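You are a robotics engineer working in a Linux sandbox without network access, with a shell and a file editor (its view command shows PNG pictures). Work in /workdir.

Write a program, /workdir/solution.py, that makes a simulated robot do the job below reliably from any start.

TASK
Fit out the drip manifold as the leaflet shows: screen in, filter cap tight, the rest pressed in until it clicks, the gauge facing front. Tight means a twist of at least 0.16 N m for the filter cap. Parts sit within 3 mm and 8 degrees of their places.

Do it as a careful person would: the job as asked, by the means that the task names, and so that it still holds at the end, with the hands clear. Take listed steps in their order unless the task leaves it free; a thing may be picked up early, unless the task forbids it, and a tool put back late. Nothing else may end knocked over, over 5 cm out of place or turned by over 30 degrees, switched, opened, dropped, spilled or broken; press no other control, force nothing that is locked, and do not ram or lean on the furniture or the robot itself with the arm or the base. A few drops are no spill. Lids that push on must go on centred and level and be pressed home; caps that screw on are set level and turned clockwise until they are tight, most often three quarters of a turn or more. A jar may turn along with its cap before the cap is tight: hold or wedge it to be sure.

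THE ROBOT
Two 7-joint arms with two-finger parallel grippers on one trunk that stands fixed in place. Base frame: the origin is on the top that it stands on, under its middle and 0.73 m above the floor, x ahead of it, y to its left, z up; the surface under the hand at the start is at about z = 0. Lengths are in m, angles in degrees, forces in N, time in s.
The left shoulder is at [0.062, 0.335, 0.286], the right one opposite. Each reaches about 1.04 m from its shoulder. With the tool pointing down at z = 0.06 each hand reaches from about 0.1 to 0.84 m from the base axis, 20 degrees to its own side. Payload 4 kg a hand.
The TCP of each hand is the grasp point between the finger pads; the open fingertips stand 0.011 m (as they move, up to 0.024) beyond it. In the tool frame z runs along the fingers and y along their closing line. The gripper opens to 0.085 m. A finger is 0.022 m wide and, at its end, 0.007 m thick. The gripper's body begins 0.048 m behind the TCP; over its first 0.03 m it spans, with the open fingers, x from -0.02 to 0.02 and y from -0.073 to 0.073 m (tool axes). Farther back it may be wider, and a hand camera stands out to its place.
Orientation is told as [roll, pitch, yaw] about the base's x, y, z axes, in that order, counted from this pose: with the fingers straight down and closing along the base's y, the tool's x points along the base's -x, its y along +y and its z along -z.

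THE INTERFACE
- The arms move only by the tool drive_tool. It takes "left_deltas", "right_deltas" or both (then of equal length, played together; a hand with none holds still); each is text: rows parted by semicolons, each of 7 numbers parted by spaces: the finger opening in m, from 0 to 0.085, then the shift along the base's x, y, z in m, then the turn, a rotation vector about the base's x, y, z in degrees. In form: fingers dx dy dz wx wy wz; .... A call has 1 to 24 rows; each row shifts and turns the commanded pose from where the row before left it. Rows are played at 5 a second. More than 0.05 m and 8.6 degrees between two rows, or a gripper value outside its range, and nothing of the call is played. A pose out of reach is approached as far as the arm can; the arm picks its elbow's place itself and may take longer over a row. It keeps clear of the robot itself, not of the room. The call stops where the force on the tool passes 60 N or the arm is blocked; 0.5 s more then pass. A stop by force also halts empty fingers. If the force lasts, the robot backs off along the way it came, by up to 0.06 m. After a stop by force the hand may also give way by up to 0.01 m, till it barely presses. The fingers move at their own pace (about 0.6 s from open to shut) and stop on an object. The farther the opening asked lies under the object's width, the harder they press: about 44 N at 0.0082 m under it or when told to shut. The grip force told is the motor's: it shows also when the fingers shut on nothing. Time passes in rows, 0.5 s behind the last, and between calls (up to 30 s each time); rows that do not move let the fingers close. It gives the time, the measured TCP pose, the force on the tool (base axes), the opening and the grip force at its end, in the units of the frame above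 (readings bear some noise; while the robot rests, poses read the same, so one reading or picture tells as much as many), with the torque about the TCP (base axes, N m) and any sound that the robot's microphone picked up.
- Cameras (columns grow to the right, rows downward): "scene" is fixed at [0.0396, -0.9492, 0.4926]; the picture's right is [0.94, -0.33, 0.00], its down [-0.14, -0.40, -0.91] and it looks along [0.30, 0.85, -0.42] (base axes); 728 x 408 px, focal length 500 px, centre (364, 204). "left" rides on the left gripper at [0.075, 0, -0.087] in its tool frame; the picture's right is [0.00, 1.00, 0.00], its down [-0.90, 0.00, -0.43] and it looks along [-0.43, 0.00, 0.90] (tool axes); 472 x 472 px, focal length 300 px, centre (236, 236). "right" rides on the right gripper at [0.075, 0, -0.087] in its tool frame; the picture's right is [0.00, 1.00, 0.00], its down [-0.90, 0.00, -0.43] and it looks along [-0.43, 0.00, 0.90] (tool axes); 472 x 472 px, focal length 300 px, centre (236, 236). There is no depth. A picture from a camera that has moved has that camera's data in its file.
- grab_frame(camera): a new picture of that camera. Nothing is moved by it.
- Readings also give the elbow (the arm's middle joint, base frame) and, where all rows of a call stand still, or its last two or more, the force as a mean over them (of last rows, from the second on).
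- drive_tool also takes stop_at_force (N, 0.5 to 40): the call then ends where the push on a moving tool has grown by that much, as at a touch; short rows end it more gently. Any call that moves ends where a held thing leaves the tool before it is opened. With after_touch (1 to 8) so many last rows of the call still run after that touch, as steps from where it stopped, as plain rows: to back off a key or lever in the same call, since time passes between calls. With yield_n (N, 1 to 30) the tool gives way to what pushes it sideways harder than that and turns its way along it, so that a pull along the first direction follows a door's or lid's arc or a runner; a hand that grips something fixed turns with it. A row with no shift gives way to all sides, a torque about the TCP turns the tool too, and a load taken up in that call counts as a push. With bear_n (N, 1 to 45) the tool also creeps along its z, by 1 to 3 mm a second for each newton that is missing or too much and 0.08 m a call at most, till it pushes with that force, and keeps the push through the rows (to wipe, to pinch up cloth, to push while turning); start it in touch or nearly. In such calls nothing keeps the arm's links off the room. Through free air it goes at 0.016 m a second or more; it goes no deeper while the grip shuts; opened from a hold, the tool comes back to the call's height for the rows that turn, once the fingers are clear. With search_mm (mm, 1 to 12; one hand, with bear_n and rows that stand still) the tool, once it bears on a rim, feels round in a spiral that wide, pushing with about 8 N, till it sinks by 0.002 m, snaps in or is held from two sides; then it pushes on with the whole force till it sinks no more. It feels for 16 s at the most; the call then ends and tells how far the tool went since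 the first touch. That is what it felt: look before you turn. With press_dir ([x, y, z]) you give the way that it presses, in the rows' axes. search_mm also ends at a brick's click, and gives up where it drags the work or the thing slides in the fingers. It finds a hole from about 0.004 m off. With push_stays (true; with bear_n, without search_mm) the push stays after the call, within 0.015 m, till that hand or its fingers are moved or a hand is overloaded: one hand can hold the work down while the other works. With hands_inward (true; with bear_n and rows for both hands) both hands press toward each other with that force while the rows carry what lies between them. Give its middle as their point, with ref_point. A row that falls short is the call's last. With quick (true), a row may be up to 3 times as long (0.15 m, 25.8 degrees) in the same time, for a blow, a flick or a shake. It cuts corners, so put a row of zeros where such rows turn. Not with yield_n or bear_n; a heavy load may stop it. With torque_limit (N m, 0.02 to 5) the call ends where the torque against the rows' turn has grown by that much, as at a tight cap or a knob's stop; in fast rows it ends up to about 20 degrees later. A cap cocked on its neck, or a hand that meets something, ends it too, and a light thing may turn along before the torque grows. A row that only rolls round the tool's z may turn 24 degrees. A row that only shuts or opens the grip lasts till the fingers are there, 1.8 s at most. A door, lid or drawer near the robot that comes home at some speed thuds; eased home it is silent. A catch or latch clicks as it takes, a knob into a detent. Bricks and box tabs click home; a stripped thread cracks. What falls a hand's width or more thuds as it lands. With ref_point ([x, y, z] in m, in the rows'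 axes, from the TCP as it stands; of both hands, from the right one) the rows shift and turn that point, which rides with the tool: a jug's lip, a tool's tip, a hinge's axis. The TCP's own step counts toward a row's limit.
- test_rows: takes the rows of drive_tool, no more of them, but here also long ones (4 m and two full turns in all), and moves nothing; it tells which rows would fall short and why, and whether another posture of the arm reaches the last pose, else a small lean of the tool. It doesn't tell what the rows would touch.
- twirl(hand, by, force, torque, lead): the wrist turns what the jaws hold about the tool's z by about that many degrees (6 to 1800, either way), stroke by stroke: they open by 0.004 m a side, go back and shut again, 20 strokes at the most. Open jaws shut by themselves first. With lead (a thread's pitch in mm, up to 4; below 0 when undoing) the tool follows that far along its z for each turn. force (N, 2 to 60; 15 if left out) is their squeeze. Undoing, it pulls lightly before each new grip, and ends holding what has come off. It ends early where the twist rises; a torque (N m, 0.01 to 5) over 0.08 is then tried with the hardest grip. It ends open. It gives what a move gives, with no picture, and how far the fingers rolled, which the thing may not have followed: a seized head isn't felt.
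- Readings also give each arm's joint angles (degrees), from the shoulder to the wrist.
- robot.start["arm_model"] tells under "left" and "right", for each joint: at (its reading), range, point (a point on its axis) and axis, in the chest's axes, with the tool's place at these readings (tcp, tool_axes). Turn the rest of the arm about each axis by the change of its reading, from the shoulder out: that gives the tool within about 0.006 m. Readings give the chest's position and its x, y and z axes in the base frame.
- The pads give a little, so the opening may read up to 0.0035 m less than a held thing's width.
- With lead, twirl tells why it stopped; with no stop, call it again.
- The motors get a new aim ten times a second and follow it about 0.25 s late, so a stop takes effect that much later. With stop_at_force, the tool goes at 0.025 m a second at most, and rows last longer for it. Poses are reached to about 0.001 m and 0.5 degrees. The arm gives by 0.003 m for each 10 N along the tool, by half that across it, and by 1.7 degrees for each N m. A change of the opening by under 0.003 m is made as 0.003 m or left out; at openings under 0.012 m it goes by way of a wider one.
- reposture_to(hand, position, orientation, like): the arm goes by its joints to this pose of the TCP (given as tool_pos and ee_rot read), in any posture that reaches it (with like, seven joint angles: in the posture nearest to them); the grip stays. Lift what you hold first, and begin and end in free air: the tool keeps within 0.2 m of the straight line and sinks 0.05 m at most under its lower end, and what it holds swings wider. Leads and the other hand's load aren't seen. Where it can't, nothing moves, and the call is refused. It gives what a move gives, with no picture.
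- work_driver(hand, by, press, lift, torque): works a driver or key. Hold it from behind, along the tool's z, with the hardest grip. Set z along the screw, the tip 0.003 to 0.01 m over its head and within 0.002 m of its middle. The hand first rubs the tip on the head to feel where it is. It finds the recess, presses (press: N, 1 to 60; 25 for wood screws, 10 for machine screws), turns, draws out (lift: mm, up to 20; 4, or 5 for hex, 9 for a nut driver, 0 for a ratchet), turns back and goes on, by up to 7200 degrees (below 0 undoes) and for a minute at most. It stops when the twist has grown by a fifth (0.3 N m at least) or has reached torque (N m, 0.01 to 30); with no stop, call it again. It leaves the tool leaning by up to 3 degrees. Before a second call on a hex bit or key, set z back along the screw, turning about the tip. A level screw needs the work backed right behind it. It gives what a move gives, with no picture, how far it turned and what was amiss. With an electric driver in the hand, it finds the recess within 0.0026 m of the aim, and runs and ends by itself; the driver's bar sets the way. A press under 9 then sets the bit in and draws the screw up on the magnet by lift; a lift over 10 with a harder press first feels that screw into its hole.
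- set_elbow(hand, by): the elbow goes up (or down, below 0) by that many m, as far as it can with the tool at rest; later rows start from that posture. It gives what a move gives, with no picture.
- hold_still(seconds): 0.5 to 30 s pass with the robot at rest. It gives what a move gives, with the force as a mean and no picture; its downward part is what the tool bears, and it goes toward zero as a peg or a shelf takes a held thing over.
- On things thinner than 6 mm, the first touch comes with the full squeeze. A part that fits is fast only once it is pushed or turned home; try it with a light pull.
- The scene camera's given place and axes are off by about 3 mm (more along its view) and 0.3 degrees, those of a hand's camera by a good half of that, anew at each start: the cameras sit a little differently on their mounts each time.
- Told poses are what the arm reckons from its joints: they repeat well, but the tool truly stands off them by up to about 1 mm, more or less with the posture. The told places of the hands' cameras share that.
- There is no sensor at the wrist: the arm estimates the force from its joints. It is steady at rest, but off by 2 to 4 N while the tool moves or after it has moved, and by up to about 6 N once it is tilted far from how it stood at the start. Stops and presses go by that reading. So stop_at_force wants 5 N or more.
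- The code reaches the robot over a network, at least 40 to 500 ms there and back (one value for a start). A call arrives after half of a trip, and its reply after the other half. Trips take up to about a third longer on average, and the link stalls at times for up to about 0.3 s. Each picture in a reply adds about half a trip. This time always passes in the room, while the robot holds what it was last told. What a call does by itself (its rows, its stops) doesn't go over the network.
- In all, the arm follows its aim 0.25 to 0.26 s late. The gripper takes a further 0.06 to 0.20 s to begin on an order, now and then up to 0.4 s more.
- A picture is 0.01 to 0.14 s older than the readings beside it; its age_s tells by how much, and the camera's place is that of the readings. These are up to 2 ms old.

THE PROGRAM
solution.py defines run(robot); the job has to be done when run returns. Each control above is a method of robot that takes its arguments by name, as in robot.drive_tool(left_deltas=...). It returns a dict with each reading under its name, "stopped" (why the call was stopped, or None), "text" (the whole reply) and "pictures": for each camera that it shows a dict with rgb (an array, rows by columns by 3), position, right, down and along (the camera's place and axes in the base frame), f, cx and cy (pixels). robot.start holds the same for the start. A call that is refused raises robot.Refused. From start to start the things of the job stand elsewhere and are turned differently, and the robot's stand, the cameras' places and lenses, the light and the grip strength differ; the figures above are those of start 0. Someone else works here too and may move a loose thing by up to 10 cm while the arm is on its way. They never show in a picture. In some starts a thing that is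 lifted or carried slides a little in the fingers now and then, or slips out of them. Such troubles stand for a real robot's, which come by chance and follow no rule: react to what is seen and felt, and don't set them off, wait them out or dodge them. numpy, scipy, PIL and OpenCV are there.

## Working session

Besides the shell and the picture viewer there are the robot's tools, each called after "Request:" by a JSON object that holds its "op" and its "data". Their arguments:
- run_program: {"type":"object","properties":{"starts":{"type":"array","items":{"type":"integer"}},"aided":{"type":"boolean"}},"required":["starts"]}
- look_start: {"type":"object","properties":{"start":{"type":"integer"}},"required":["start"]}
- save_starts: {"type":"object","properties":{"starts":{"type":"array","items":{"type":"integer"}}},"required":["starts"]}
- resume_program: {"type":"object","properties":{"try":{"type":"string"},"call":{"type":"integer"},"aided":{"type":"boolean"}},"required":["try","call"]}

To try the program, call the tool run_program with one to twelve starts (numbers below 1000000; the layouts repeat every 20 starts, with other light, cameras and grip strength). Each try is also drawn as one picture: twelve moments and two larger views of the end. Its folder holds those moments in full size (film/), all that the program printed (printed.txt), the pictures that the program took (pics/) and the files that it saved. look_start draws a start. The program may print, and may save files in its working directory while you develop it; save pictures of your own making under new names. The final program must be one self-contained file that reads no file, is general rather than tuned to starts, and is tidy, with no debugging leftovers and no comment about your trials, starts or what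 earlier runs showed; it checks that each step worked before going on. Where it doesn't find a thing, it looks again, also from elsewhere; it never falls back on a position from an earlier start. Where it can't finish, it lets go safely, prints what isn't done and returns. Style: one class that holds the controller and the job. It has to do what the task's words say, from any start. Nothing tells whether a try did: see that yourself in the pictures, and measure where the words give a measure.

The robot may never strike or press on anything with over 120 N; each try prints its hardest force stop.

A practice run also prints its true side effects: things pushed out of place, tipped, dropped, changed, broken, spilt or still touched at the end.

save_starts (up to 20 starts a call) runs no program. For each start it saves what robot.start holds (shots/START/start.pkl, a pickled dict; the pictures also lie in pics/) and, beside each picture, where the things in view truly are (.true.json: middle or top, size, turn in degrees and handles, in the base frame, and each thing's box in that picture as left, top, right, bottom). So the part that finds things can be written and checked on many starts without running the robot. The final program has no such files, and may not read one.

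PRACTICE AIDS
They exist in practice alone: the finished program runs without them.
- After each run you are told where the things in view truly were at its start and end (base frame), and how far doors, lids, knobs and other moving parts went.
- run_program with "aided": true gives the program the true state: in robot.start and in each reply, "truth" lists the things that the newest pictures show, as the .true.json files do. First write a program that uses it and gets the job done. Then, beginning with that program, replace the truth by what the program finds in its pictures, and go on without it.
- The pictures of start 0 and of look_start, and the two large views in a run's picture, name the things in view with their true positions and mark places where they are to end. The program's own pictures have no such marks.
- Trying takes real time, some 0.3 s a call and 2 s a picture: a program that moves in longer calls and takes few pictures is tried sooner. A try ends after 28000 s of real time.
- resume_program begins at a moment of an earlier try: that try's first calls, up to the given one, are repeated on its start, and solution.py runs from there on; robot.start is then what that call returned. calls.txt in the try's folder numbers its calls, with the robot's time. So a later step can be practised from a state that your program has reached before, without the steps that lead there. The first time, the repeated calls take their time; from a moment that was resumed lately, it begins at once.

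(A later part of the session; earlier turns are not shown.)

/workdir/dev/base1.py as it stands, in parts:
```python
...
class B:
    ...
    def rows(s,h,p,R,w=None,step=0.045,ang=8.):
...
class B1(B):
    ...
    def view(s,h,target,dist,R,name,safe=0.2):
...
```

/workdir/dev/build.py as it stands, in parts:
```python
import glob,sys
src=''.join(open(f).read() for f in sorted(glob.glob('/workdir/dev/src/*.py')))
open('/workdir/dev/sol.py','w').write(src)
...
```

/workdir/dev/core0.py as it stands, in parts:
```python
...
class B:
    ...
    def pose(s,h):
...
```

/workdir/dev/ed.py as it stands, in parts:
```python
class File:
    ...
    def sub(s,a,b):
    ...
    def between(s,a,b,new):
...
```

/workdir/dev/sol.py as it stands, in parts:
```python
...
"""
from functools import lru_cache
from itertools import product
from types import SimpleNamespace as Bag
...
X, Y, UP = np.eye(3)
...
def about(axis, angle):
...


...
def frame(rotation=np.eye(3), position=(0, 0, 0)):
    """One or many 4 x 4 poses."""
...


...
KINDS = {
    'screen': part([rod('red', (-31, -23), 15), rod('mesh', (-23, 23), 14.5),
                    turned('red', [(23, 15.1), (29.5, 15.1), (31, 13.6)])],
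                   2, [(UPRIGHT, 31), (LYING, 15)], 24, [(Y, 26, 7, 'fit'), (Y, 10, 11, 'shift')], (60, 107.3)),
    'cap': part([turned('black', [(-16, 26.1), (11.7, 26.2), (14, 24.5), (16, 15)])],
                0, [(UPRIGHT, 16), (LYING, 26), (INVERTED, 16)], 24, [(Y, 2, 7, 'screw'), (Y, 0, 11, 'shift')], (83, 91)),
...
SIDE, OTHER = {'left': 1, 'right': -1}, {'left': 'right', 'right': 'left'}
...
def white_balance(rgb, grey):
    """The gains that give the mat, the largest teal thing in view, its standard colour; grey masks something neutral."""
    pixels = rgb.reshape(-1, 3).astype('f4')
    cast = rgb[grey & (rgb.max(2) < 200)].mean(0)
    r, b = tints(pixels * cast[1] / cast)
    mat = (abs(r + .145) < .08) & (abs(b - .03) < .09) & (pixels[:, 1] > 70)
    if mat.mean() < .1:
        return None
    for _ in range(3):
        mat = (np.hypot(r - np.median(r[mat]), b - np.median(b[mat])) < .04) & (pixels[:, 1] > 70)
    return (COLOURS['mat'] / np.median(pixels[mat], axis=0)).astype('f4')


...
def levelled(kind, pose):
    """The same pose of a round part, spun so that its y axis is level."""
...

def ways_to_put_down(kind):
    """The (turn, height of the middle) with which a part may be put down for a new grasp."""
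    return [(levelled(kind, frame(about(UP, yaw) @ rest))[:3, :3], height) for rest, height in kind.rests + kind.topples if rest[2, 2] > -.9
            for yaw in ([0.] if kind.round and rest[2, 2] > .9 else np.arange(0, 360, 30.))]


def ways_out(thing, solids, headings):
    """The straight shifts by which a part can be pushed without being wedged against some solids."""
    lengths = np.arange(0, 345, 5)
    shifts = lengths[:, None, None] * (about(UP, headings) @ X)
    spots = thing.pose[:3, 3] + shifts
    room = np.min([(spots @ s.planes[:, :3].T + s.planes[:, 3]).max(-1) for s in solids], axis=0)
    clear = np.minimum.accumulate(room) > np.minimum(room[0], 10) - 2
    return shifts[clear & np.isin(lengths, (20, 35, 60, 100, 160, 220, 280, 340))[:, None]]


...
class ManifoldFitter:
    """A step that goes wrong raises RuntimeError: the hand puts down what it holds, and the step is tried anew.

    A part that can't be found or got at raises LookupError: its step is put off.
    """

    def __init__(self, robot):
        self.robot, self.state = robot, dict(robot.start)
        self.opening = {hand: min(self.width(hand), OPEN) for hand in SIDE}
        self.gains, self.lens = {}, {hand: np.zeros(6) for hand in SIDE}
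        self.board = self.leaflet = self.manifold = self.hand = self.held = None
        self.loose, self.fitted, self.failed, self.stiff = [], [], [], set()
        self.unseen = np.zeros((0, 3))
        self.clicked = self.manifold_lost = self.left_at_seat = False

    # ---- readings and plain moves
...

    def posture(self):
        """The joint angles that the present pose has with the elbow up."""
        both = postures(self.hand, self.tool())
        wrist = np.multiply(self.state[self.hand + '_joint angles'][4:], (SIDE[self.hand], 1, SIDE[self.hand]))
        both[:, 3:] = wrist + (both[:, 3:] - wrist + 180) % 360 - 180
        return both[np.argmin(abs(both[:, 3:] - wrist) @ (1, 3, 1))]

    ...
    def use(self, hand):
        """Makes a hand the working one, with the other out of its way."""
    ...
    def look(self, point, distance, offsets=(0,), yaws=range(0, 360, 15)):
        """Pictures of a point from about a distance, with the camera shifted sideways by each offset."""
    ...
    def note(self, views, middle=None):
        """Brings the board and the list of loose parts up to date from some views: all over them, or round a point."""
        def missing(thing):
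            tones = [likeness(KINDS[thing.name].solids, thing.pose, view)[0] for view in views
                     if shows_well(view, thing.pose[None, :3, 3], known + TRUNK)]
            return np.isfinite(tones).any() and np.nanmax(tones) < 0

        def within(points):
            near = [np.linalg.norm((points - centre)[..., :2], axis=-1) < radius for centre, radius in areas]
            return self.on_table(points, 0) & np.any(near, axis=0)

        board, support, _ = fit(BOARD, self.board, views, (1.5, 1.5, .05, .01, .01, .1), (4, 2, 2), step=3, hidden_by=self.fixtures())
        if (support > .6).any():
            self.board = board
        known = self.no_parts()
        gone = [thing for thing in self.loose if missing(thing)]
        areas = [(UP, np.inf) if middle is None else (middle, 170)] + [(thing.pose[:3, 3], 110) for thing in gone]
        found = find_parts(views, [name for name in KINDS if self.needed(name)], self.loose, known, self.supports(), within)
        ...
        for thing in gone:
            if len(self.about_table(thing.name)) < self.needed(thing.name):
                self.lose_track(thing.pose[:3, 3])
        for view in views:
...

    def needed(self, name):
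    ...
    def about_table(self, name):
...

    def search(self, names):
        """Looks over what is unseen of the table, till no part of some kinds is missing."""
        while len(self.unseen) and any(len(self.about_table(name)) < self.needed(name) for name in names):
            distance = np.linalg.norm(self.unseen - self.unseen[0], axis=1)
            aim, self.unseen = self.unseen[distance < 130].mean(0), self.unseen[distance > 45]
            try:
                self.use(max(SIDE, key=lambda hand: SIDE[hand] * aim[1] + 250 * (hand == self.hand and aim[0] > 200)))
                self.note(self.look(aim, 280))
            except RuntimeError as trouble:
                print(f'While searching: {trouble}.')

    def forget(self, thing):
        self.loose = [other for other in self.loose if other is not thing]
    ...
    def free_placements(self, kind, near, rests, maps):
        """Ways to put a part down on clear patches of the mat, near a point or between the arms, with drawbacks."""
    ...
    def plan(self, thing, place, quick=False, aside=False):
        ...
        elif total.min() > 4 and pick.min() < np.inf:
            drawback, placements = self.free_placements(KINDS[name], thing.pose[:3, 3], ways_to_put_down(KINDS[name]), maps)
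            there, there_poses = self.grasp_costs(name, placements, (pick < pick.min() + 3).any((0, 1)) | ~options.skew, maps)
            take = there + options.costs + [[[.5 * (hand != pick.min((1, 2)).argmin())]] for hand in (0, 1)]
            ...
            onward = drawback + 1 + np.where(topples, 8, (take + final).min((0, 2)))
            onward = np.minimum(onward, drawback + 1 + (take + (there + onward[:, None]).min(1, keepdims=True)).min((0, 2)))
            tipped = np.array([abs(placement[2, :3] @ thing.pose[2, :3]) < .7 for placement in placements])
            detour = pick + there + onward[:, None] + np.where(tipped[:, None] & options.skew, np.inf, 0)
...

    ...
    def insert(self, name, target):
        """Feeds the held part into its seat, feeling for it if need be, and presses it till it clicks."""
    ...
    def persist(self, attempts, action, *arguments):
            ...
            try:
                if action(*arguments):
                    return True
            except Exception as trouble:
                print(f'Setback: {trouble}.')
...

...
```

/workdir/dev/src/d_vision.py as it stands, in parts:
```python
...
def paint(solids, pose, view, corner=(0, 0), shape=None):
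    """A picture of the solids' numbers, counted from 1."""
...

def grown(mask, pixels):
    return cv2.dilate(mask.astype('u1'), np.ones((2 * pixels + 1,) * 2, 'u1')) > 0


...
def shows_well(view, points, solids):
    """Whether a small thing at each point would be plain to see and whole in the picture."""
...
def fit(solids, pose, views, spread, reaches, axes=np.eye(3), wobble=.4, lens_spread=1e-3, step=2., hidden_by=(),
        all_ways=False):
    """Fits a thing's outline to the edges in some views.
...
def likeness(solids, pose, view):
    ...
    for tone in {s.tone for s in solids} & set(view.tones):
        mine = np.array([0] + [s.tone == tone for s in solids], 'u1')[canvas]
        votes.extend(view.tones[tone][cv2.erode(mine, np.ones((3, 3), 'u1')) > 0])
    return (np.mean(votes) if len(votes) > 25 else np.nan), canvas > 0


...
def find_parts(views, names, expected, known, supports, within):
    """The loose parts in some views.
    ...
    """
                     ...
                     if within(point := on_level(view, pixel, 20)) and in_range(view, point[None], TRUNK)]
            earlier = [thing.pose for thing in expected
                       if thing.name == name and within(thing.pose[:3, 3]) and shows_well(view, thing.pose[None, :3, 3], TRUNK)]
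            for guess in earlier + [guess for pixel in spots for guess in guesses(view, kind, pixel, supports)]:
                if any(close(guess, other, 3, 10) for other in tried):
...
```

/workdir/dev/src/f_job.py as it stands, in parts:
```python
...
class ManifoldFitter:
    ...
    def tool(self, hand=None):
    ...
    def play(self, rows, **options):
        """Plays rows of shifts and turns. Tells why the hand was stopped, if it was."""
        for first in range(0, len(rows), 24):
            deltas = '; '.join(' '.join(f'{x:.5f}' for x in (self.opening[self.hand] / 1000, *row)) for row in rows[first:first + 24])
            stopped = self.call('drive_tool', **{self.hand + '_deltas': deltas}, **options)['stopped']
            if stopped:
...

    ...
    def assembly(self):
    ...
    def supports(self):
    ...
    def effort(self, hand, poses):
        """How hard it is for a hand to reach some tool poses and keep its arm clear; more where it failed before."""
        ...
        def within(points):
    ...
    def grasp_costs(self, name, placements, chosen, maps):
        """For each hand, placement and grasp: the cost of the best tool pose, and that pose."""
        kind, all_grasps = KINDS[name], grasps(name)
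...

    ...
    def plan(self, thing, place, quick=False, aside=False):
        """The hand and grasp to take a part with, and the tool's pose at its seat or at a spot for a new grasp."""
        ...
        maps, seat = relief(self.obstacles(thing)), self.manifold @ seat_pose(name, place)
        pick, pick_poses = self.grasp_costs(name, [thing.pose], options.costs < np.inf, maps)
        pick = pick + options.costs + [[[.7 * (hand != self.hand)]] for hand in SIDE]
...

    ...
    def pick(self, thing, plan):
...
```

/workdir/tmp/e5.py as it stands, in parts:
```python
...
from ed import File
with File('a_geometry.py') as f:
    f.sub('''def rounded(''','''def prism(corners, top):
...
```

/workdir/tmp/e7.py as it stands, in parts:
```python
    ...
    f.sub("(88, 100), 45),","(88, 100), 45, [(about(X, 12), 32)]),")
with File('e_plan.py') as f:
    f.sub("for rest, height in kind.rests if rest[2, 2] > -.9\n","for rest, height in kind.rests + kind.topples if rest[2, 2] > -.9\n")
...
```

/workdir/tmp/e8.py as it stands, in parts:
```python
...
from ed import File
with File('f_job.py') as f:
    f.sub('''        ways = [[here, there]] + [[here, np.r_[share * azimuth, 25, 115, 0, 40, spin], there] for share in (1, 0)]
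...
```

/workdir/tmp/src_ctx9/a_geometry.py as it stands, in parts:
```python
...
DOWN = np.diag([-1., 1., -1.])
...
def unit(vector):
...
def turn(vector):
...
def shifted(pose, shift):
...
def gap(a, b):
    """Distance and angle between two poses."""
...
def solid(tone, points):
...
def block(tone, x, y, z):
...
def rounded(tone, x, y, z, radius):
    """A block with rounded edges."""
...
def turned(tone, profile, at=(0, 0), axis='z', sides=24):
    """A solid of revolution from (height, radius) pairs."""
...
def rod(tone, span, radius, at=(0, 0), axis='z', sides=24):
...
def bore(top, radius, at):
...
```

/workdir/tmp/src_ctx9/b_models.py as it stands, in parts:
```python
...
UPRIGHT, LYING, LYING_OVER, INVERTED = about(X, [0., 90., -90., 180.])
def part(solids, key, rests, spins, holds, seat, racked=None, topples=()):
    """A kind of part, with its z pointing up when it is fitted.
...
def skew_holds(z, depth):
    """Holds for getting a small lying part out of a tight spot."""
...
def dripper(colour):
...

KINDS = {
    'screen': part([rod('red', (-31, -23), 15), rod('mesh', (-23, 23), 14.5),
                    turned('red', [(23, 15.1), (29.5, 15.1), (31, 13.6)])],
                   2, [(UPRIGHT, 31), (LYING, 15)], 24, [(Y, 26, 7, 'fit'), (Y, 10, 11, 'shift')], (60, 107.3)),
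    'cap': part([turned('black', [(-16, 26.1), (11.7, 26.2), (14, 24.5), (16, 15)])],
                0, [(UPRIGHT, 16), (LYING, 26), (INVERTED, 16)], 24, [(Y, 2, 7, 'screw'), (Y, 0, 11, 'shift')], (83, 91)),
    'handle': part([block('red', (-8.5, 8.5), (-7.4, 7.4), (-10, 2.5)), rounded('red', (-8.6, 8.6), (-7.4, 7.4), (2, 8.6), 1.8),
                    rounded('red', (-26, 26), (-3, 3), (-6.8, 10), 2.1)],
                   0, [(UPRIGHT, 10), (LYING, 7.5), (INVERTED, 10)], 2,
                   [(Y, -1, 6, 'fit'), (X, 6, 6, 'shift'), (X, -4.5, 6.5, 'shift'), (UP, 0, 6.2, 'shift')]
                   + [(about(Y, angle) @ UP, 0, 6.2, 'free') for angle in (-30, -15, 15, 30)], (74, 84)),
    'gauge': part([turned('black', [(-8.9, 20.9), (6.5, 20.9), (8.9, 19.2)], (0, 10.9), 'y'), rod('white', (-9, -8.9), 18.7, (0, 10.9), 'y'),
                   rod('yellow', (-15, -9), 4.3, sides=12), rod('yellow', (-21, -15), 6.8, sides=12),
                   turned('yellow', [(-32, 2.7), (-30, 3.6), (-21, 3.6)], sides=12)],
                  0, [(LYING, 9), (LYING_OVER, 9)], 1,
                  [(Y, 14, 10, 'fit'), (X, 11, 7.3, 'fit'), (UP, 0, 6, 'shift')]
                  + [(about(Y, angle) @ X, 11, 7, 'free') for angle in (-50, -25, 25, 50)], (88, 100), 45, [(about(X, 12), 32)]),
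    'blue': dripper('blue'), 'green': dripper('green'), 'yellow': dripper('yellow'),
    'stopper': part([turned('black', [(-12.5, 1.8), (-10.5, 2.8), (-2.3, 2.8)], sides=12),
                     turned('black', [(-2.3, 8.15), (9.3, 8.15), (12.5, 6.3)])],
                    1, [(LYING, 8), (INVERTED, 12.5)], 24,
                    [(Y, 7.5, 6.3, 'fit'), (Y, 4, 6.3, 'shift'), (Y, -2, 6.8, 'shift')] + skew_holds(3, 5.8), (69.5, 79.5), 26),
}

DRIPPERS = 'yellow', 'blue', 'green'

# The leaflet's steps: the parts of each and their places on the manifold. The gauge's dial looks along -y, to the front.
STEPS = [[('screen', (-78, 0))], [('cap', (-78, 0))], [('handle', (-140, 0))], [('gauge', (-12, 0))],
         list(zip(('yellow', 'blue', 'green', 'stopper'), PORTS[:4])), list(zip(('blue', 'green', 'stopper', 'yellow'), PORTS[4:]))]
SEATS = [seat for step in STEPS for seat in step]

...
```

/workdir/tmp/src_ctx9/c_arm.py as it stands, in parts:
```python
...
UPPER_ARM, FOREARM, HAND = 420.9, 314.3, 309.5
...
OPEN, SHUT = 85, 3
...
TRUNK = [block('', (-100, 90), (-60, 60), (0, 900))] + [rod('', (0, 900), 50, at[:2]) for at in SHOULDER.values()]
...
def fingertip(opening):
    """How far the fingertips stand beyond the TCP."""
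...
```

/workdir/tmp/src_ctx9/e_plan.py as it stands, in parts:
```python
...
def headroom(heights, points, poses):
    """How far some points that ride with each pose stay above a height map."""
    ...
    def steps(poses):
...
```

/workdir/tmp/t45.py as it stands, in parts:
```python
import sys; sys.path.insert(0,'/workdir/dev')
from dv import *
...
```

```bash
cd /workdir && cat > tmp/e1.py <<'E'
import sys; sys.path.insert(0,'/workdir/dev'); from ed import File
with File('e_plan.py') as f:
    f.between("def ways_to_put_down(kind):","def ways_out(",'''def ways_to_put_down(kind, pose):
    """The (turn, height of the middle) with which a part may be put down for a new grasp; upside down only if it is so."""
    return [(levelled(kind, frame(about(UP, yaw) @ rest))[:3, :3], height)
            for rest, height in kind.rests + kind.topples if rest[2, 2] > -.9 or pose[2, 2] < -.9
            for yaw in ([0.] if kind.round and abs(rest[2, 2]) > .9 else np.arange(0, 360, 30.))]


''')
with File('f_job.py') as f:
    f.sub("""            drawback, placements = self.free_placements(KINDS[name], thing.pose[:3, 3], ways_to_put_down(KINDS[name]), maps)
""","""            rests = ways_to_put_down(KINDS[name], thing.pose)
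            drawback, placements = self.free_placements(KINDS[name], thing.pose[:3, 3], rests, maps)
""")
    f.sub("""            onward = np.minimum(onward, drawback + 1 + (take + (there + onward[:, None]).min(1, keepdims=True)).min((0, 2)))
""","""            for _ in range(3):
                onward = np.minimum(onward, drawback + 1 + (take + (there + onward[:, None]).min(1, keepdims=True)).min((0, 2)))
""")
E
python3 tmp/e1.py && python3 dev/build.py && grep -n "def between" -A8 dev/ed.py && grep -n "def ways_out" dev/sol.py && time python3 tmp/t45.py 1 024_start4 17 handle 5
```

```text
5:    def between(s,a,b,new):
6-        i=s.s.index(a); j=s.s.index(b,i) if b else len(s.s); s.s=s.s[:i]+new+s.s[j:]; return s
7-    def __enter__(s): return s
8-    def __exit__(s,t,*a):
9-        if t is None: open(s.p,'w').write(s.s)
762:def ways_out(thing, solids, headings):
handle rest 0 [328. 390.] l0.2 seat 1s
handle rest 0 [ 460. -121.] r0.7 seat 0s
handle rest 0 [423. -43.] l0.2 seat 0s
handle rest 0 [ 411. -128.] l0.2 seat 0s
handle rest 0 [ 400. -146.] l0.2 seat 0s
handle rest 1 [469. 399.] l5.3 >z+0 r3.5 >z+1 r0.0 seat 11s
handle rest 1 [359. 363.] l5.4 >z+0 r3.5 >z+1 r0.0 seat 9s
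handle rest 1 [431. 104.] l4.9 >z+0 r3.8 >z+1 r0.0 seat 12s
handle rest 1 [427.  37.] l3.7 >z+1 l0.4 seat 6s
handle rest 1 [421. 176.] l4.9 >z+0 r3.8 >z+1 r0.0 seat 10s
handle rest 2 [232. 271.] l10.0 >z-1 l8.2 >z+0 l3.4 >z+1 l0.2 seat 16s
handle rest 2 [199. 314.] l8.4 >z+0 l3.6 >z+1 l0.4 seat 10s
handle rest 2 [438.   7.] l8.3 >z-1 l7.3 >z+0 l3.3 >z+1 l0.2 seat 15s
handle rest 2 [ 464. -250.] l8.2 >z+0 l3.6 >z+1 l0.2 seat 10s
handle rest 2 [443. -32.] r7.6 >z+0 r3.1 >z+1 r0.0 seat 10s
real	1m53.562s
user	1m52.048s
sys	0m1.647s
```

```bash
cd /workdir; awk '{ if (length($0)>120) a++; if (length($0)>125) b++; if (length($0)>130) c++; if (length($0)>135) d++ } END {print a,b,c,d, NR}' dev/sol.py; python3 - <<'E'
import ast,re
src=open('/workdir/dev/sol.py').read(); t=ast.parse(src)
names=set()
for n in ast.walk(t):
    if isinstance(n,ast.FunctionDef): names.add(n.name)
for n in t.body:
    if isinstance(n,ast.Assign):
        for x in ast.walk(n.targets[0]):
            if isinstance(x,ast.Name): names.add(x.id)
for n in sorted(names):
    if len(re.findall(r'\b'+n+r'\b',src))<2: print('unused',n)
for f in ast.walk(t):
    if isinstance(f,ast.FunctionDef):
        st={x.id for x in ast.walk(f) if isinstance(x,ast.Name) and isinstance(x.ctx,ast.Store)}|{a.arg for a in f.args.args}
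        ld={x.id for x in ast.walk(f) if isinstance(x,ast.Name) and isinstance(x.ctx,ast.Load)}
        u=st-ld-{'_','self'}
        if u: print(f.name,u)
E
tail -3 runs/024_start18/log.txt | cut -c1-100; tail -3 runs/024_start19/log.txt | cut -c1-100; tail -3 runs/024_start4/log.txt | cut -c1-100; for r in runs/024_*; do echo $r $(tail -1 $r/log.txt | cut -c1-12); done
```

```text
64 31 11 4 1609
unused __init__
 897  1912   v264 note sto[ 455 -251   17]
 898  1916       set_e r {'by': 0.3} p [ 418.  -221.2  192.4] F [1.4, -2.9, 2.0] w 85.1 g 0 ['right 
 901  1923 END
 896  1806       set_e r {'by': 0.3} p [ 609.1 -541.5  190.9] F [0.1, 2.6, 0.3] w 84.8 g 0 ['right h
 899  1813   v245 note
 901  1818 END
 899  3200       twirl l {'by': 1200, 'force': 20, 'lead': 3, 'torque': 0.27} p [274.7 108.6  97.1] 
 900  3260       twirl l {'by': 1200, 'force': 20, 'lead': 3, 'torque': 0.27} p [272.7 110.1  96.9] 
 901  3260 END
runs/024_start1 420 857 E
runs/024_start10 507 1172 E
runs/024_start13 461 1014 E
runs/024_start14 632 1265 E
runs/024_start15 446 954 E
runs/024_start17 431 994 E
runs/024_start18 901 1923 E
runs/024_start19 901 1818 E
runs/024_start32 482 962 E
runs/024_start36 475 1022 E
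runs/024_start4 901 3260 E
runs/024_start8 509 1107 E
```

```bash
cd /workdir && cat > tmp/e1.py <<'E'
import sys; sys.path.insert(0,'/workdir/dev'); from ed import File
with File('a_geometry.py') as f:
    f.sub("from functools import lru_cache\n","from contextlib import suppress\nfrom functools import lru_cache\n")
with File('f_job.py') as f:
    f.sub('''    A part that can't be found or got at raises LookupError: its step is put off.
    """
''','''    A part that can't be found or got at raises LookupError: its step is put off.
    """

    PATIENCE = 3000  # seconds after which no new attempt is begun
''')
    f.sub('''    def posture(self):
''','''    def in_time(self):
        return self.state['t'] < self.PATIENCE

    def posture(self):
''')
    f.sub('''        while len(self.unseen) and any(len(self.about_table(name)) < self.needed(name) for name in names):
''','''        while len(self.unseen) and self.in_time() and any(map(self.lacks, names)):
''')
    f.sub('''            try:
                self.use(max(SIDE, key=lambda hand: SIDE[hand] * aim[1] + 250 * (hand == self.hand and aim[0] > 200)))
                self.note(self.look(aim, 280))
            except RuntimeError as trouble:
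                print(f'While searching: {trouble}.')
''','''            with suppress(RuntimeError):
                self.use(max(SIDE, key=lambda hand: SIDE[hand] * aim[1] + 250 * (hand == self.hand and aim[0] > 200)))
                self.note(self.look(aim, 280))
''')
    f.sub("            if len(self.about_table(thing.name)) < self.needed(thing.name):\n","            if self.lacks(thing.name):\n")
    f.sub('''    def search(self, names):
''','''    def lacks(self, name):
        return len(self.about_table(name)) < self.needed(name)

    def search(self, names):
''')
    f.sub('''            try:
                if action(*arguments):
''','''            try:
                if self.in_time() and action(*arguments):
''')
E
python3 tmp/e1.py && python3 dev/build.py && cp dev/sol.py tmp/sol_pre.py && awk 'length($0)>120 {print FILENAME":"FNR": "$0}' dev/src/*.py | sed 's#dev/src/##'
```

```text
a_geometry.py:77:     corners, signs = np.array(list(product(*(np.array([x, y, z]) + (radius, -radius))))), np.array(list(product((-1, 1), repeat=3)))
a_geometry.py:78:     return solid(tone, np.vstack([corners + radius * signs * way for way in unit(np.vstack([np.eye(3), 1 - np.eye(3)]))]))
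a_geometry.py:99:     return [Bag(tone=s.tone, points=c, planes=s.planes @ inverse, top=round(c[:, 2].max())) for s, c in zip(solids, clouds)]
b_models.py:40:              rod('grey', (18.5, 67.6), 23.8, (-78, 0)), rod('grey', (67.6, 76.3), 21.2, (-78, 0)), bore(76.3, 16.4, (-78, 0)),
b_models.py:46: BRACKETS = [block('', (x - 4, x + 4), (y - 14, y + 14), (18, 44)) for x, y in [(-166, 0), *product((81, 157), (35, -35))]]
b_models.py:61:                round=spins > 2, barbed=spins > 2 and racked is not None, holds=holds, seat=seat[0], entry=seat[1], racked=racked,
b_models.py:67:     return [(about(X, angle) @ Y, z, depth, 'shift' if angle == 90 else 'free') for angle in range(-75, 91, 15) if angle]
b_models.py:72:                  turned(colour, [(-2, 9.5), (7.3, 9.5), (9.3, 7.5)]), turned(colour, [(9.3, 3), (14, 3), (17, 1.9)], sides=12)],
b_models.py:81:                 0, [(UPRIGHT, 16), (LYING, 26), (INVERTED, 16)], 24, [(Y, 2, 7, 'screw'), (Y, 0, 11, 'shift')], (83, 91)),
b_models.py:82:     'handle': part([block('red', (-8.5, 8.5), (-7.4, 7.4), (-10, 2.5)), rounded('red', (-8.6, 8.6), (-7.4, 7.4), (2, 8.6), 1.8),
b_models.py:87:     'gauge': part([turned('black', [(-8.9, 20.9), (6.5, 20.9), (8.9, 19.2)], (0, 10.9), 'y'), rod('white', (-9, -8.9), 18.7, (0, 10.9), 'y'),
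b_models.py:92:                   + [(about(Y, angle) @ X, 11, 7, 'free') for angle in (-50, -25, 25, 50)], (88, 100), 45, [(about(X, 12), 32)]),
b_models.py:97:                     [(Y, 7.5, 6.3, 'fit'), (Y, 4, 6.3, 'shift'), (Y, -2, 6.8, 'shift')] + skew_holds(3, 5.8), (69.5, 79.5), 26),
b_models.py:102: # The leaflet's steps: the parts of each and their places on the manifold. The gauge's dial looks along -y, to the front.
b_models.py:104:          list(zip(('yellow', 'blue', 'green', 'stopper'), PORTS[:4])), list(zip(('blue', 'green', 'stopper', 'yellow'), PORTS[4:]))]
c_arm.py:21:     shoulder = np.arccos(wrist[..., 2] / reach) - np.arctan2(FOREARM * np.sin(elbow), UPPER_ARM + FOREARM * np.cos(elbow))
c_arm.py:24:     return np.degrees([np.stack([azimuth * SIDE[hand], shoulder, elbow, np.arctan2(way * m[..., 1, 2], way * m[..., 0, 2]),
c_arm.py:67:     links = (pair(13.5, [(inner + 4, tip - 34), (inner + 16, tip - 32), (inner + 33, tip - 42), (63 + opening / 7, -75), (38, -95)])
d_vision.py:10:     """The gains that give the mat, the largest teal thing in view, its standard colour; grey masks something neutral."""
d_vision.py:136:     return offsets[j + 1] + .25 * np.clip((before - after) / np.minimum(before - 2 * peak + after, -1e-6), -1, 1), weight
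d_vision.py:153:     sigma = np.r_[spread, np.tile(lens_spread * np.array([1.5, 1.5, 1.5, .2, .2, .2]), 2), np.full(3 * len(views), wobble + 1e-3)]
d_vision.py:175:             shares = (normals @ about(UP, np.arange(0, 180, 15))[:, :2, 0].T) ** 2 if all_ways else np.ones((len(points), 1))
d_vision.py:277:             canvas = paint(kind.solids, frame(rotation, middle - rotation @ key), view, pixel - half, (2 * half + 1,) * 2)
d_vision.py:278:             score = sum(cv2.matchTemplate(crop, np.array([0] + [s.tone == tone for s in kind.solids], 'f4')[canvas], cv2.TM_CCORR)
d_vision.py:282:         found += [ring[i] for i in range(len(ring)) if ring[i][0] >= max(1, ring[i - 1][0], ring[(i + 1) % len(ring)][0])]
d_vision.py:298:     pose, support, _ = fit(kind.solids, pose, views, (4, 4, 1.5, 10, 10, 12), (5, 3, 2, 2), step=1.5, hidden_by=supports)
d_vision.py:322:         pose, support, _ = fit(kind.solids, start, [view], (1.2, .5, .1, .5, 3, .5), (4, 2, 2), axes, wobble=0, step=1.5)
d_vision.py:328:     """How much the end of the cap that is taken for its mouth looks hollow (above 0) or closed, as far as it is seen."""
d_vision.py:361:                        if thing.name == name and within(thing.pose[:3, 3]) and shows_well(view, thing.pose[None, :3, 3], TRUNK)]
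e_plan.py:20:         return cv2.dilate(heights, cv2.getStructuringElement(cv2.MORPH_ELLIPSE if by < 8 else cv2.MORPH_RECT, (2 * by + 1,) * 2))
e_plan.py:44:             cost[chunk] += np.where(headroom(least, cloud, poses[chunk]) < 0, np.inf, .8 * (headroom(ample, cloud, poses[chunk]) < 0))
e_plan.py:56:     leans = [(angle, 5.5 * np.sin(np.radians(2 * angle))) for angle in (0, 15, 25, 32, 38, 45, 52)] + [(0, 6), (15, 6.5)]
e_plan.py:61:         across = [way for way in np.vstack([np.eye(3), -np.eye(3)]) if abs(way @ axis) < .01 and (way[0] >= 0 or not kind.round)]
e_plan.py:70:                 found.append((pose, round(np.ptp(along)), fits, use == 'free', skew + abs(offset) / 20 + .3 * (use == 'shift')))
e_plan.py:80:     """The (turn, height of the middle) with which a part may be put down for a new grasp; upside down only if it is so."""
e_plan.py:133:     progress = np.r_[0, np.cumsum(np.maximum(np.linalg.norm(shifts, axis=1) / step, np.linalg.norm(turns, axis=1) / 8) + 1e-9)]
e_plan.py:137:     shifts, turns = steps(frame(turn(turns[index] * share) @ path[index, :3, :3], path[index, :3, 3] + shifts[index] * share))
f_job.py:54:             deltas = '; '.join(' '.join(f'{x:.5f}' for x in (self.opening[self.hand] / 1000, *row)) for row in rows[first:first + 24])
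f_job.py:96:         things = [s for thing in self.loose if thing is not without for s in placed(KINDS[thing.name].solids, thing.pose)]
f_job.py:124:         again = sum(np.linalg.norm((poses - failed)[:, :2] * (30, 30, 30, 1), axis=(1, 2)) < 10 for failed in self.failed)
f_job.py:158:         detours = [np.r_[share * azimuth, 25, 115, 0, 40, spin] for share in (1, 0)] + [np.r_[there[0], here[1:]], np.r_[here[0], there[1:]]]
f_job.py:160:         paths = (self.route(knots, target, heights) for heights in (ample.clip(TALLEST_PART), ample, least) for knots in ways)
f_job.py:233:         for spot in sorted((pose @ frame(position=offset * Y) for offset in offsets), key=lambda spot: gap(spot, self.tool())[0]):
f_job.py:240:         tries = [fit(self.assembly(), guess @ frame(about(UP, yaw)), views, (10, 10, 1, .5, 1, 4), (10, 7, 5, 3), lens_spread=1, step=4)
f_job.py:263:             views = views + self.look(self.manifold[:3, 3] + x * along + 50 * UP, 240, yaws=np.add.outer(yaws, (-30, 0, 30)).ravel())
f_job.py:278:             self.board, support, _ = fit(BOARD, guess, views, (8, 8, .1, .02, .02, 1), (8, 5, 3, 2), lens_spread=1, step=4)
f_job.py:312:         board, support, _ = fit(BOARD, self.board, views, (1.5, 1.5, .05, .01, .01, .1), (4, 2, 2), step=3, hidden_by=self.fixtures())
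f_job.py:318:         found = find_parts(views, [name for name in KINDS if self.needed(name)], self.loose, known, self.supports(), within)
f_job.py:359:                 found = [new for new in self.note(views, point) if new.name == thing.name and gap(new.pose, thing.pose)[0] < 120]
f_job.py:385:         tries = [fit(self.assembly(), self.manifold, [view], (3, 3, .4, .1, .1, .6), reaches, wobble=0, step=3, all_ways=True)
f_job.py:403:         costs, best = np.full((2, len(placements), len(chosen)), np.inf), np.zeros((2, len(placements), len(chosen), 4, 4))
f_job.py:405:             efforts = np.array([self.effort(hand, poses) + self.effort(hand, shifted(poses, 60 * UP)) for hand in SIDE]) / 2
f_job.py:422:         merit = np.minimum(room, 55) + np.minimum(from_shoulder, 330) / 5 - np.linalg.norm(spots - near[:2], axis=1) / 10
f_job.py:426:                 if room[i] > 15 and len(chosen) < count and all(np.linalg.norm(spots[i] - spots[j]) > 70 for j in chosen):
f_job.py:449:             there, there_poses = self.grasp_costs(name, placements, (pick < pick.min() + 3).any((0, 1)) | ~options.skew, maps)
f_job.py:455:                 onward = np.minimum(onward, drawback + 1 + (take + (there + onward[:, None]).min(1, keepdims=True)).min((0, 2)))
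f_job.py:461:         return Bag(hand=list(SIDE)[h], cost=total[h, p, g], pick=pick_poses[h, 0, g], target=targets[h, p, g], seats=seats,
f_job.py:471:         ease = self.grasp_costs(thing.name, shifted(thing.pose, shifts), options.costs < np.inf, maps)[0] + options.costs
f_job.py:519:                 plan.pick = frame(turn(swing * UP), before[:3, 3] + shift * (1, 1, 0)) @ shifted(plan.pick, -before[:3, 3])
f_job.py:542:             costs, poses = (x[list(SIDE).index(self.hand), 0] for x in self.grasp_costs(thing.name, [ahead], options.costs < np.inf, maps))
f_job.py:603:         rests = [(about(UP, yaw) @ found[:3, :3], -(kind.points @ found[2, :3]).min()) for yaw in np.arange(0, 360, 30.)]
f_job.py:682:         """Checks that a part stands in its seat. If it is to click, presses it down with the fingertips till it does."""
f_job.py:685:         poses = self.manifold @ frame(about(UP, yaw) @ about(Y, lean) @ DOWN, top) @ frame(position=-fingertip(SHUT) * UP)
f_job.py:710:         """Picks up a part. Gives the tool's pose at its seat, or None if the part has only been moved to a better spot."""
```

```bash
cd /workdir && cat > tmp/e1.py <<'E'
import sys; sys.path.insert(0,'/workdir/dev'); from ed import File
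with File('a_geometry.py') as f:
    f.sub("""    corners, signs = np.array(list(product(*(np.array([x, y, z]) + (radius, -radius))))), np.array(list(product((-1, 1), repeat=3)))
    return solid(tone, np.vstack([corners + radius * signs * way for way in unit(np.vstack([np.eye(3), 1 - np.eye(3)]))]))
""","""    corners = np.array(list(product(*(np.array([x, y, z]) + (radius, -radius)))))
    signs, ways = np.array(list(product((-1, 1), repeat=3))), unit(np.vstack([np.eye(3), 1 - np.eye(3)]))
    return solid(tone, np.vstack([corners + radius * signs * way for way in ways]))
""")
with File('b_models.py') as f:
    f.between("KINDS = {","DRIPPERS =",'''KINDS = {
    'screen': part([rod('red', (-31, -23), 15), rod('mesh', (-23, 23), 14.5),
                    turned('red', [(23, 15.1), (29.5, 15.1), (31, 13.6)])],
                   key=2, rests=[(UPRIGHT, 31), (LYING, 15)], spins=24, seat=(60, 107.3),
                   holds=[(Y, 26, 7, 'fit'), (Y, 10, 11, 'shift')]),
    'cap': part([turned('black', [(-16, 26.1), (11.7, 26.2), (14, 24.5), (16, 15)])],
                key=0, rests=[(UPRIGHT, 16), (LYING, 26), (INVERTED, 16)], spins=24, seat=(83, 91),
                holds=[(Y, 2, 7, 'screw'), (Y, 0, 11, 'shift')]),
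    'handle': part([block('red', (-8.5, 8.5), (-7.4, 7.4), (-10, 2.5)),
                    rounded('red', (-8.6, 8.6), (-7.4, 7.4), (2, 8.6), 1.8),
                    rounded('red', (-26, 26), (-3, 3), (-6.8, 10), 2.1)],
                   key=0, rests=[(UPRIGHT, 10), (LYING, 7.5), (INVERTED, 10)], spins=2, seat=(74, 84),
                   holds=[(Y, -1, 6, 'fit'), (X, 6, 6, 'shift'), (X, -4.5, 6.5, 'shift'), (UP, 0, 6.2, 'shift'),
                          *((about(Y, angle) @ UP, 0, 6.2, 'free') for angle in (-30, -15, 15, 30))]),
    'gauge': part([turned('black', [(-8.9, 20.9), (6.5, 20.9), (8.9, 19.2)], (0, 10.9), 'y'),
                   rod('white', (-9, -8.9), 18.7, (0, 10.9), 'y'),
                   rod('yellow', (-15, -9), 4.3, sides=12), rod('yellow', (-21, -15), 6.8, sides=12),
                   turned('yellow', [(-32, 2.7), (-30, 3.6), (-21, 3.6)], sides=12)],
                  key=0, rests=[(LYING, 9), (LYING_OVER, 9)], spins=1, seat=(88, 100),
                  holds=[(Y, 14, 10, 'fit'), (X, 11, 7.3, 'fit'), (UP, 0, 6, 'shift'),
                         *((about(Y, angle) @ X, 11, 7, 'free') for angle in (-50, -25, 25, 50))],
                  racked=45, topples=[(about(X, 12), 32)]),
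    'blue': dripper('blue'), 'green': dripper('green'), 'yellow': dripper('yellow'),
    'stopper': part([turned('black', [(-12.5, 1.8), (-10.5, 2.8), (-2.3, 2.8)], sides=12),
                     turned('black', [(-2.3, 8.15), (9.3, 8.15), (12.5, 6.3)])],
                    key=1, rests=[(LYING, 8), (INVERTED, 12.5)], spins=24, seat=(69.5, 79.5), racked=26,
                    holds=[(Y, 7.5, 6.3, 'fit'), (Y, 4, 6.3, 'shift'), (Y, -2, 6.8, 'shift'), *skew_holds(3, 5.8)]),
}

''')
    f.sub("""                 turned(colour, [(-2, 9.5), (7.3, 9.5), (9.3, 7.5)]), turned(colour, [(9.3, 3), (14, 3), (17, 1.9)], sides=12)],
                2, [(LYING, 9.5)], 24, [(Y, 3, 7.5, 'fit')] + skew_holds(0, 6.5), (74, 84), 30)
""","""                 turned(colour, [(-2, 9.5), (7.3, 9.5), (9.3, 7.5)]),
                 turned(colour, [(9.3, 3), (14, 3), (17, 1.9)], sides=12)],
                key=2, rests=[(LYING, 9.5)], spins=24, seat=(74, 84), racked=30,
                holds=[(Y, 3, 7.5, 'fit'), *skew_holds(0, 6.5)])
""")
    f.sub("""                round=spins > 2, barbed""" if False else """               round=spins > 2, barbed=spins > 2 and racked is not None, holds=holds, seat=seat[0], entry=seat[1], racked=racked,
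               topples=list(topples), points""","""               round=spins > 2, barbed=spins > 2 and racked is not None, holds=holds, seat=seat[0], entry=seat[1],
               racked=racked, topples=list(topples), points""")
    f.sub("""# The leaflet's steps: the parts of each and their places on the manifold. The gauge's dial looks along -y, to the front.""",
          """# The leaflet's steps: their parts and places on the manifold. The gauge's dial looks along -y, to the front.""")
    f.sub("""PORTS[:4])), list(zip""","""PORTS[:4])),
         list(zip""")
    f.sub("""             rod('grey', (18.5, 67.6), 23.8, (-78, 0)), rod('grey', (67.6, 76.3), 21.2, (-78, 0)), bore(76.3, 16.4, (-78, 0)),
""","""             rod('grey', (18.5, 67.6), 23.8, (-78, 0)), rod('grey', (67.6, 76.3), 21.2, (-78, 0)),
             bore(76.3, 16.4, (-78, 0)),
""")
with File('c_arm.py') as f:
    f.sub("""    shoulder = np.arccos(wrist[..., 2] / reach) - np.arctan2(FOREARM * np.sin(elbow), UPPER_ARM + FOREARM * np.cos(elbow))
""","""    slant = np.arccos(wrist[..., 2] / reach)
    shoulder = slant - np.arctan2(FOREARM * np.sin(elbow), UPPER_ARM + FOREARM * np.cos(elbow))
""")
    f.sub("""np.stack([azimuth * SIDE[hand], shoulder, elbow, np.arctan2""","""np.stack([azimuth * SIDE[hand], shoulder, elbow,
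                                 np.arctan2""")
    f.sub("""(inner + 33, tip - 42), (63 + opening / 7, -75), (38, -95)])""","""(inner + 33, tip - 42),
                         (63 + opening / 7, -75), (38, -95)])""")
with File('d_vision.py') as f:
    f.sub("The gains that give the mat, the largest teal thing in view, its standard colour; grey masks something neutral.",
          "The gains that give the mat, the largest teal thing in view, its colour; grey masks something neutral.")
    f.sub("""    return offsets[j + 1] + .25 * np.clip((before - after) / np.minimum(before - 2 * peak + after, -1e-6), -1, 1), weight
""","""    between = np.clip((before - after) / np.minimum(before - 2 * peak + after, -1e-6), -1, 1)
    return offsets[j + 1] + .25 * between, weight
""")
    f.sub("""            shares = (normals @ about(UP, np.arange(0, 180, 15))[:, :2, 0].T) ** 2 if all_ways else np.ones((len(points), 1))
""","""            ways = about(UP, np.arange(0, 180, 15))[:, :2, 0]
            shares = (normals @ ways.T) ** 2 if all_ways else np.ones((len(points), 1))
""")
    f.sub("""            canvas = paint(kind.solids, frame(rotation, middle - rotation @ key), view, pixel - half, (2 * half + 1,) * 2)
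            score = sum(cv2.matchTemplate(crop, np.array([0] + [s.tone == tone for s in kind.solids], 'f4')[canvas], cv2.TM_CCORR)
                        for tone, crop in crops.items())
""","""            pose = frame(rotation, middle - rotation @ key)
            canvas = paint(kind.solids, pose, view, pixel - half, (2 * half + 1,) * 2)
            score = sum(cv2.matchTemplate(crop, of_tone(canvas, kind.solids, tone), cv2.TM_CCORR)
                        for tone, crop in crops.items())
""")
    f.sub("""        mine = np.array([0] + [s.tone == tone for s in solids], 'u1')[canvas]
        votes.extend(view.tones[tone][cv2.erode(mine, np.ones((3, 3), 'u1')) > 0])
""","""        votes.extend(view.tones[tone][cv2.erode(of_tone(canvas, solids, tone), np.ones((3, 3), 'u1')) > 0])
""")
    f.sub("""def grown(mask, pixels):
""","""def of_tone(canvas, solids, tone):
    return np.array([0] + [s.tone == tone for s in solids], 'f4')[canvas]


def grown(mask, pixels):
""")
    f.sub("How much the end of the cap that is taken for its mouth looks hollow (above 0) or closed, as far as it is seen.",
          "How much the end of the cap that is taken for its mouth is seen to be hollow (above 0) or closed.")
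    f.sub("""            earlier = [thing.pose for thing in expected
                       if thing.name == name and within(thing.pose[:3, 3]) and shows_well(view, thing.pose[None, :3, 3], TRUNK)]
""","""            earlier = [thing.pose for thing in expected if thing.name == name
                       and within(thing.pose[:3, 3]) and shows_well(view, thing.pose[None, :3, 3], TRUNK)]
""")
with File('e_plan.py') as f:
    f.sub("""        return cv2.dilate(heights, cv2.getStructuringElement(cv2.MORPH_ELLIPSE if by < 8 else cv2.MORPH_RECT, (2 * by + 1,) * 2))
""","""        shape = cv2.MORPH_ELLIPSE if by < 8 else cv2.MORPH_RECT
        return cv2.dilate(heights, cv2.getStructuringElement(shape, (2 * by + 1,) * 2))
""")
    f.sub("""            cost[chunk] += np.where(headroom(least, cloud, poses[chunk]) < 0, np.inf, .8 * (headroom(ample, cloud, poses[chunk]) < 0))
""","""            touches, tight = (headroom(heights, cloud, poses[chunk]) < 0 for heights in (least, ample))
            cost[chunk] += np.where(touches, np.inf, .8 * tight)
""")
    f.sub("""(0, 15, 25, 32, 38, 45, 52)] + [(0, 6), (15, 6.5)]
""","""(0, 15, 25, 32, 38, 45, 52)]
    leans += [(0, 6), (15, 6.5)]
""")
    f.sub("""                found.append((pose, round(np.ptp(along)), fits, use == 'free', skew + abs(offset) / 20 + .3 * (use == 'shift')))
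""","""                cost = skew + abs(offset) / 20 + .3 * (use == 'shift')
                found.append((pose, round(np.ptp(along)), fits, use == 'free', cost))
""")
    f.sub("The (turn, height of the middle) with which a part may be put down for a new grasp; upside down only if it is so.",
          "The (turn, height of the middle) with which a part may be put down anew; upside down only if it is so.")
    f.sub("""    progress = np.r_[0, np.cumsum(np.maximum(np.linalg.norm(shifts, axis=1) / step, np.linalg.norm(turns, axis=1) / 8) + 1e-9)]
""","""    lengths = np.maximum(np.linalg.norm(shifts, axis=1) / step, np.linalg.norm(turns, axis=1) / 8)
    progress = np.r_[0, np.cumsum(lengths + 1e-9)]
""")
    f.sub("""    shifts, turns = steps(frame(turn(turns[index] * share) @ path[index, :3, :3], path[index, :3, 3] + shifts[index] * share))
""","""    poses = frame(turn(turns[index] * share) @ path[index, :3, :3], path[index, :3, 3] + shifts[index] * share)
    shifts, turns = steps(poses)
""")
with File('f_job.py') as f:
    f.sub("""        for first in range(0, len(rows), 24):
            deltas = '; '.join(' '.join(f'{x:.5f}' for x in (self.opening[self.hand] / 1000, *row)) for row in rows[first:first + 24])
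""","""        lines = [' '.join(f'{x:.5f}' for x in (self.opening[self.hand] / 1000, *row)) for row in rows]
        for first in range(0, len(lines), 24):
            deltas = '; '.join(lines[first:first + 24])
""")
    f.sub(""" for share in (1, 0)] + [np.r_[there[0], here[1:]], np.r_[here[0], there[1:]]]
""",""" for share in (1, 0)]
        detours += [np.r_[there[0], here[1:]], np.r_[here[0], there[1:]]]
""")
    f.sub("""        for spot in sorted((pose @ frame(position=offset * Y) for offset in offsets), key=lambda spot: gap(spot, self.tool())[0]):
""","""        spots = [pose @ frame(position=offset * Y) for offset in offsets]
        for spot in sorted(spots, key=lambda spot: gap(spot, self.tool())[0]):
""")
    f.sub("""        tries = [fit(self.assembly(), guess @ frame(about(UP, yaw)), views, (10, 10, 1, .5, 1, 4), (10, 7, 5, 3), lens_spread=1, step=4)
                 for yaw in (0, 180)]
""","""        tries = [fit(self.assembly(), guess @ frame(about(UP, yaw)), views, (10, 10, 1, .5, 1, 4), (10, 7, 5, 3),
                     lens_spread=1, step=4) for yaw in (0, 180)]
""")
    f.sub("""            views = views + self.look(self.manifold[:3, 3] + x * along + 50 * UP, 240, yaws=np.add.outer(yaws, (-30, 0, 30)).ravel())
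""","""            point = self.manifold[:3, 3] + x * along + 50 * UP
            views = views + self.look(point, 240, yaws=np.add.outer(yaws, (-30, 0, 30)).ravel())
""")
    f.sub("""        found = find_parts(views, [name for name in KINDS if self.needed(name)], self.loose, known, self.supports(), within)
""","""        found = find_parts(views, filter(self.needed, KINDS), self.loose, known, self.supports(), within)
""")
    f.sub("""        costs, best = np.full((2, len(placements), len(chosen)), np.inf), np.zeros((2, len(placements), len(chosen), 4, 4))
""","""        costs = np.full((2, len(placements), len(chosen)), np.inf)
        best = np.zeros(costs.shape + (4, 4))
""")
    f.sub("""            efforts = np.array([self.effort(hand, poses) + self.effort(hand, shifted(poses, 60 * UP)) for hand in SIDE]) / 2
""","""            efforts = np.mean([[self.effort(hand, shifted(poses, z * UP)) for hand in SIDE] for z in (0, 60)], axis=0)
""")
    f.sub("""        merit = np.minimum(room, 55) + np.minimum(from_shoulder, 330) / 5 - np.linalg.norm(spots - near[:2], axis=1) / 10
""","""        distance = np.linalg.norm(spots - near[:2], axis=1)
        merit = np.minimum(room, 55) + np.minimum(from_shoulder, 330) / 5 - distance / 10
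""")
    f.sub("""                if room[i] > 15 and len(chosen) < count and all(np.linalg.norm(spots[i] - spots[j]) > 70 for j in chosen):
""","""                if room[i] > 15 and len(chosen) < count and all(np.hypot(*spots[i] - spots[j]) > 70 for j in chosen):
""")
    f.sub("""            there, there_poses = self.grasp_costs(name, placements, (pick < pick.min() + 3).any((0, 1)) | ~options.skew, maps)
""","""            chosen = (pick < pick.min() + 3).any((0, 1)) | ~options.skew
            there, there_poses = self.grasp_costs(name, placements, chosen, maps)
""")
    f.sub("""                onward = np.minimum(onward, drawback + 1 + (take + (there + onward[:, None]).min(1, keepdims=True)).min((0, 2)))
""","""                by_next_spot = take + (there + onward[:, None]).min(1, keepdims=True)
                onward = np.minimum(onward, drawback + 1 + by_next_spot.min((0, 2)))
""")
    f.sub("""        ease = self.grasp_costs(thing.name, shifted(thing.pose, shifts), options.costs < np.inf, maps)[0] + options.costs
""","""        ease = options.costs + self.grasp_costs(thing.name, shifted(thing.pose, shifts), True, maps)[0]
""")
    f.sub("""                plan.pick = frame(turn(swing * UP), before[:3, 3] + shift * (1, 1, 0)) @ shifted(plan.pick, -before[:3, 3])
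""","""                moved = frame(turn(swing * UP), before[:3, 3] + shift * (1, 1, 0))
                plan.pick = moved @ shifted(plan.pick, -before[:3, 3])
""")
    f.sub("""            costs, poses = (x[list(SIDE).index(self.hand), 0] for x in self.grasp_costs(thing.name, [ahead], options.costs < np.inf, maps))
""","""            costs, poses = (x[list(SIDE).index(self.hand), 0] for x in self.grasp_costs(thing.name, [ahead], True, maps))
""")
    f.sub("[thing.pose], options.costs < np.inf, maps)","[thing.pose], True, maps)")
    f.sub("""        costs = np.full((2, len(placements), len(chosen)), np.inf)""","""        costs = np.full((2, len(placements), len(all_grasps.poses)), np.inf)""")
    f.sub('''"""For each hand, placement and grasp: the cost of the best tool pose, and that pose."""''',
          '''"""For each hand, placement and chosen grasp (True for all): the cost of the best tool pose, and that pose."""''')
    f.sub("Checks that a part stands in its seat. If it is to click, presses it down with the fingertips till it does.",
          "Checks that a part stands in its seat. If it is to click, presses it with the fingertips till it does.")
    f.sub("""        poses = self.manifold @ frame(about(UP, yaw) @ about(Y, lean) @ DOWN, top) @ frame(position=-fingertip(SHUT) * UP)
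""","""        tips = self.manifold @ frame(about(UP, yaw) @ about(Y, lean) @ DOWN, top)
        poses = tips @ frame(position=-fingertip(SHUT) * UP)
""")
    f.sub("Picks up a part. Gives the tool's pose at its seat, or None if the part has only been moved to a better spot.",
          "Picks up a part. Gives the tool's pose at its seat, or None if it has only been moved to a better spot.")
E
python3 tmp/e1.py
cat > tmp/wrap.py <<'E'
import glob,re
for p in sorted(glob.glob('/workdir/dev/src/*.py')):
    out=[]
    for l in open(p).read().split('\n'):
        if len(l)>120:
            st=[];c=[];q=None
            for i,ch in enumerate(l):
                if q:
                    if ch==q:q=None
                    continue
                if ch in '\'"': q=ch
                elif ch in '([{': st.append(i)
                elif ch in ')]}':
                    if st: st.pop()
                elif ch==' ' and st and i<=120 and st[-1]+1+len(l)-i-1<=120:
                    kw=re.match(r' (for|if) ',l[i:])
                    if kw: c.append((len(st),0,abs(i-80),i,st[-1]+1))
                    elif l[i-1]==',': c.append((len(st),1,abs(i-100) if re.match(r' \w+=',l[i:]) is None else 0,i,st[-1]+1))
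            if c:
                *_,i,ind=min(c); out+=[l[:i],' '*ind+l[i+1:]]; print(l[:i]+'\n'+out[-1]); continue
            print('CANNOT',l)
        out.append(l)
    open(p,'w').write('\n'.join(out))
E
python3 tmp/wrap.py
```

```text
    return [Bag(tone=s.tone, points=c, planes=s.planes @ inverse, top=round(c[:, 2].max()))
            for s, c in zip(solids, clouds)]
BRACKETS = [block('', (x - 4, x + 4), (y - 14, y + 14), (18, 44))
            for x, y in [(-166, 0), *product((81, 157), (35, -35))]]
    return [(about(X, angle) @ Y, z, depth, 'shift' if angle == 90 else 'free')
            for angle in range(-75, 91, 15) if angle]
    sigma = np.r_[spread, np.tile(lens_spread * np.array([1.5, 1.5, 1.5, .2, .2, .2]), 2),
                  np.full(3 * len(views), wobble + 1e-3)]
        found += [ring[i] for i in range(len(ring))
                  if ring[i][0] >= max(1, ring[i - 1][0], ring[(i + 1) % len(ring)][0])]
    pose, support, _ = fit(kind.solids, pose, views, (4, 4, 1.5, 10, 10, 12), (5, 3, 2, 2),
                           step=1.5, hidden_by=supports)
        pose, support, _ = fit(kind.solids, start, [view], (1.2, .5, .1, .5, 3, .5), (4, 2, 2), axes,
                               wobble=0, step=1.5)
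        across = [way for way in np.vstack([np.eye(3), -np.eye(3)])
                  if abs(way @ axis) < .01 and (way[0] >= 0 or not kind.round)]
        things = [s for thing in self.loose if thing is not without
                  for s in placed(KINDS[thing.name].solids, thing.pose)]
        again = sum(np.linalg.norm((poses - failed)[:, :2] * (30, 30, 30, 1), axis=(1, 2)) < 10
                    for failed in self.failed)
        paths = (self.route(knots, target, heights) for heights in (ample.clip(TALLEST_PART), ample, least)
                 for knots in ways)
            self.board, support, _ = fit(BOARD, guess, views, (8, 8, .1, .02, .02, 1), (8, 5, 3, 2),
                                         lens_spread=1, step=4)
        board, support, _ = fit(BOARD, self.board, views, (1.5, 1.5, .05, .01, .01, .1), (4, 2, 2),
                                step=3, hidden_by=self.fixtures())
                found = [new for new in self.note(views, point)
                         if new.name == thing.name and gap(new.pose, thing.pose)[0] < 120]
        tries = [fit(self.assembly(), self.manifold, [view], (3, 3, .4, .1, .1, .6), reaches,
                     wobble=0, step=3, all_ways=True)
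        return Bag(hand=list(SIDE)[h],
                   cost=total[h, p, g], pick=pick_poses[h, 0, g], target=targets[h, p, g], seats=seats,
            costs, poses = (x[list(SIDE).index(self.hand), 0]
                            for x in self.grasp_costs(thing.name, [ahead], True, maps))
        rests = [(about(UP, yaw) @ found[:3, :3], -(kind.points @ found[2, :3]).min())
                 for yaw in np.arange(0, 360, 30.)]
```

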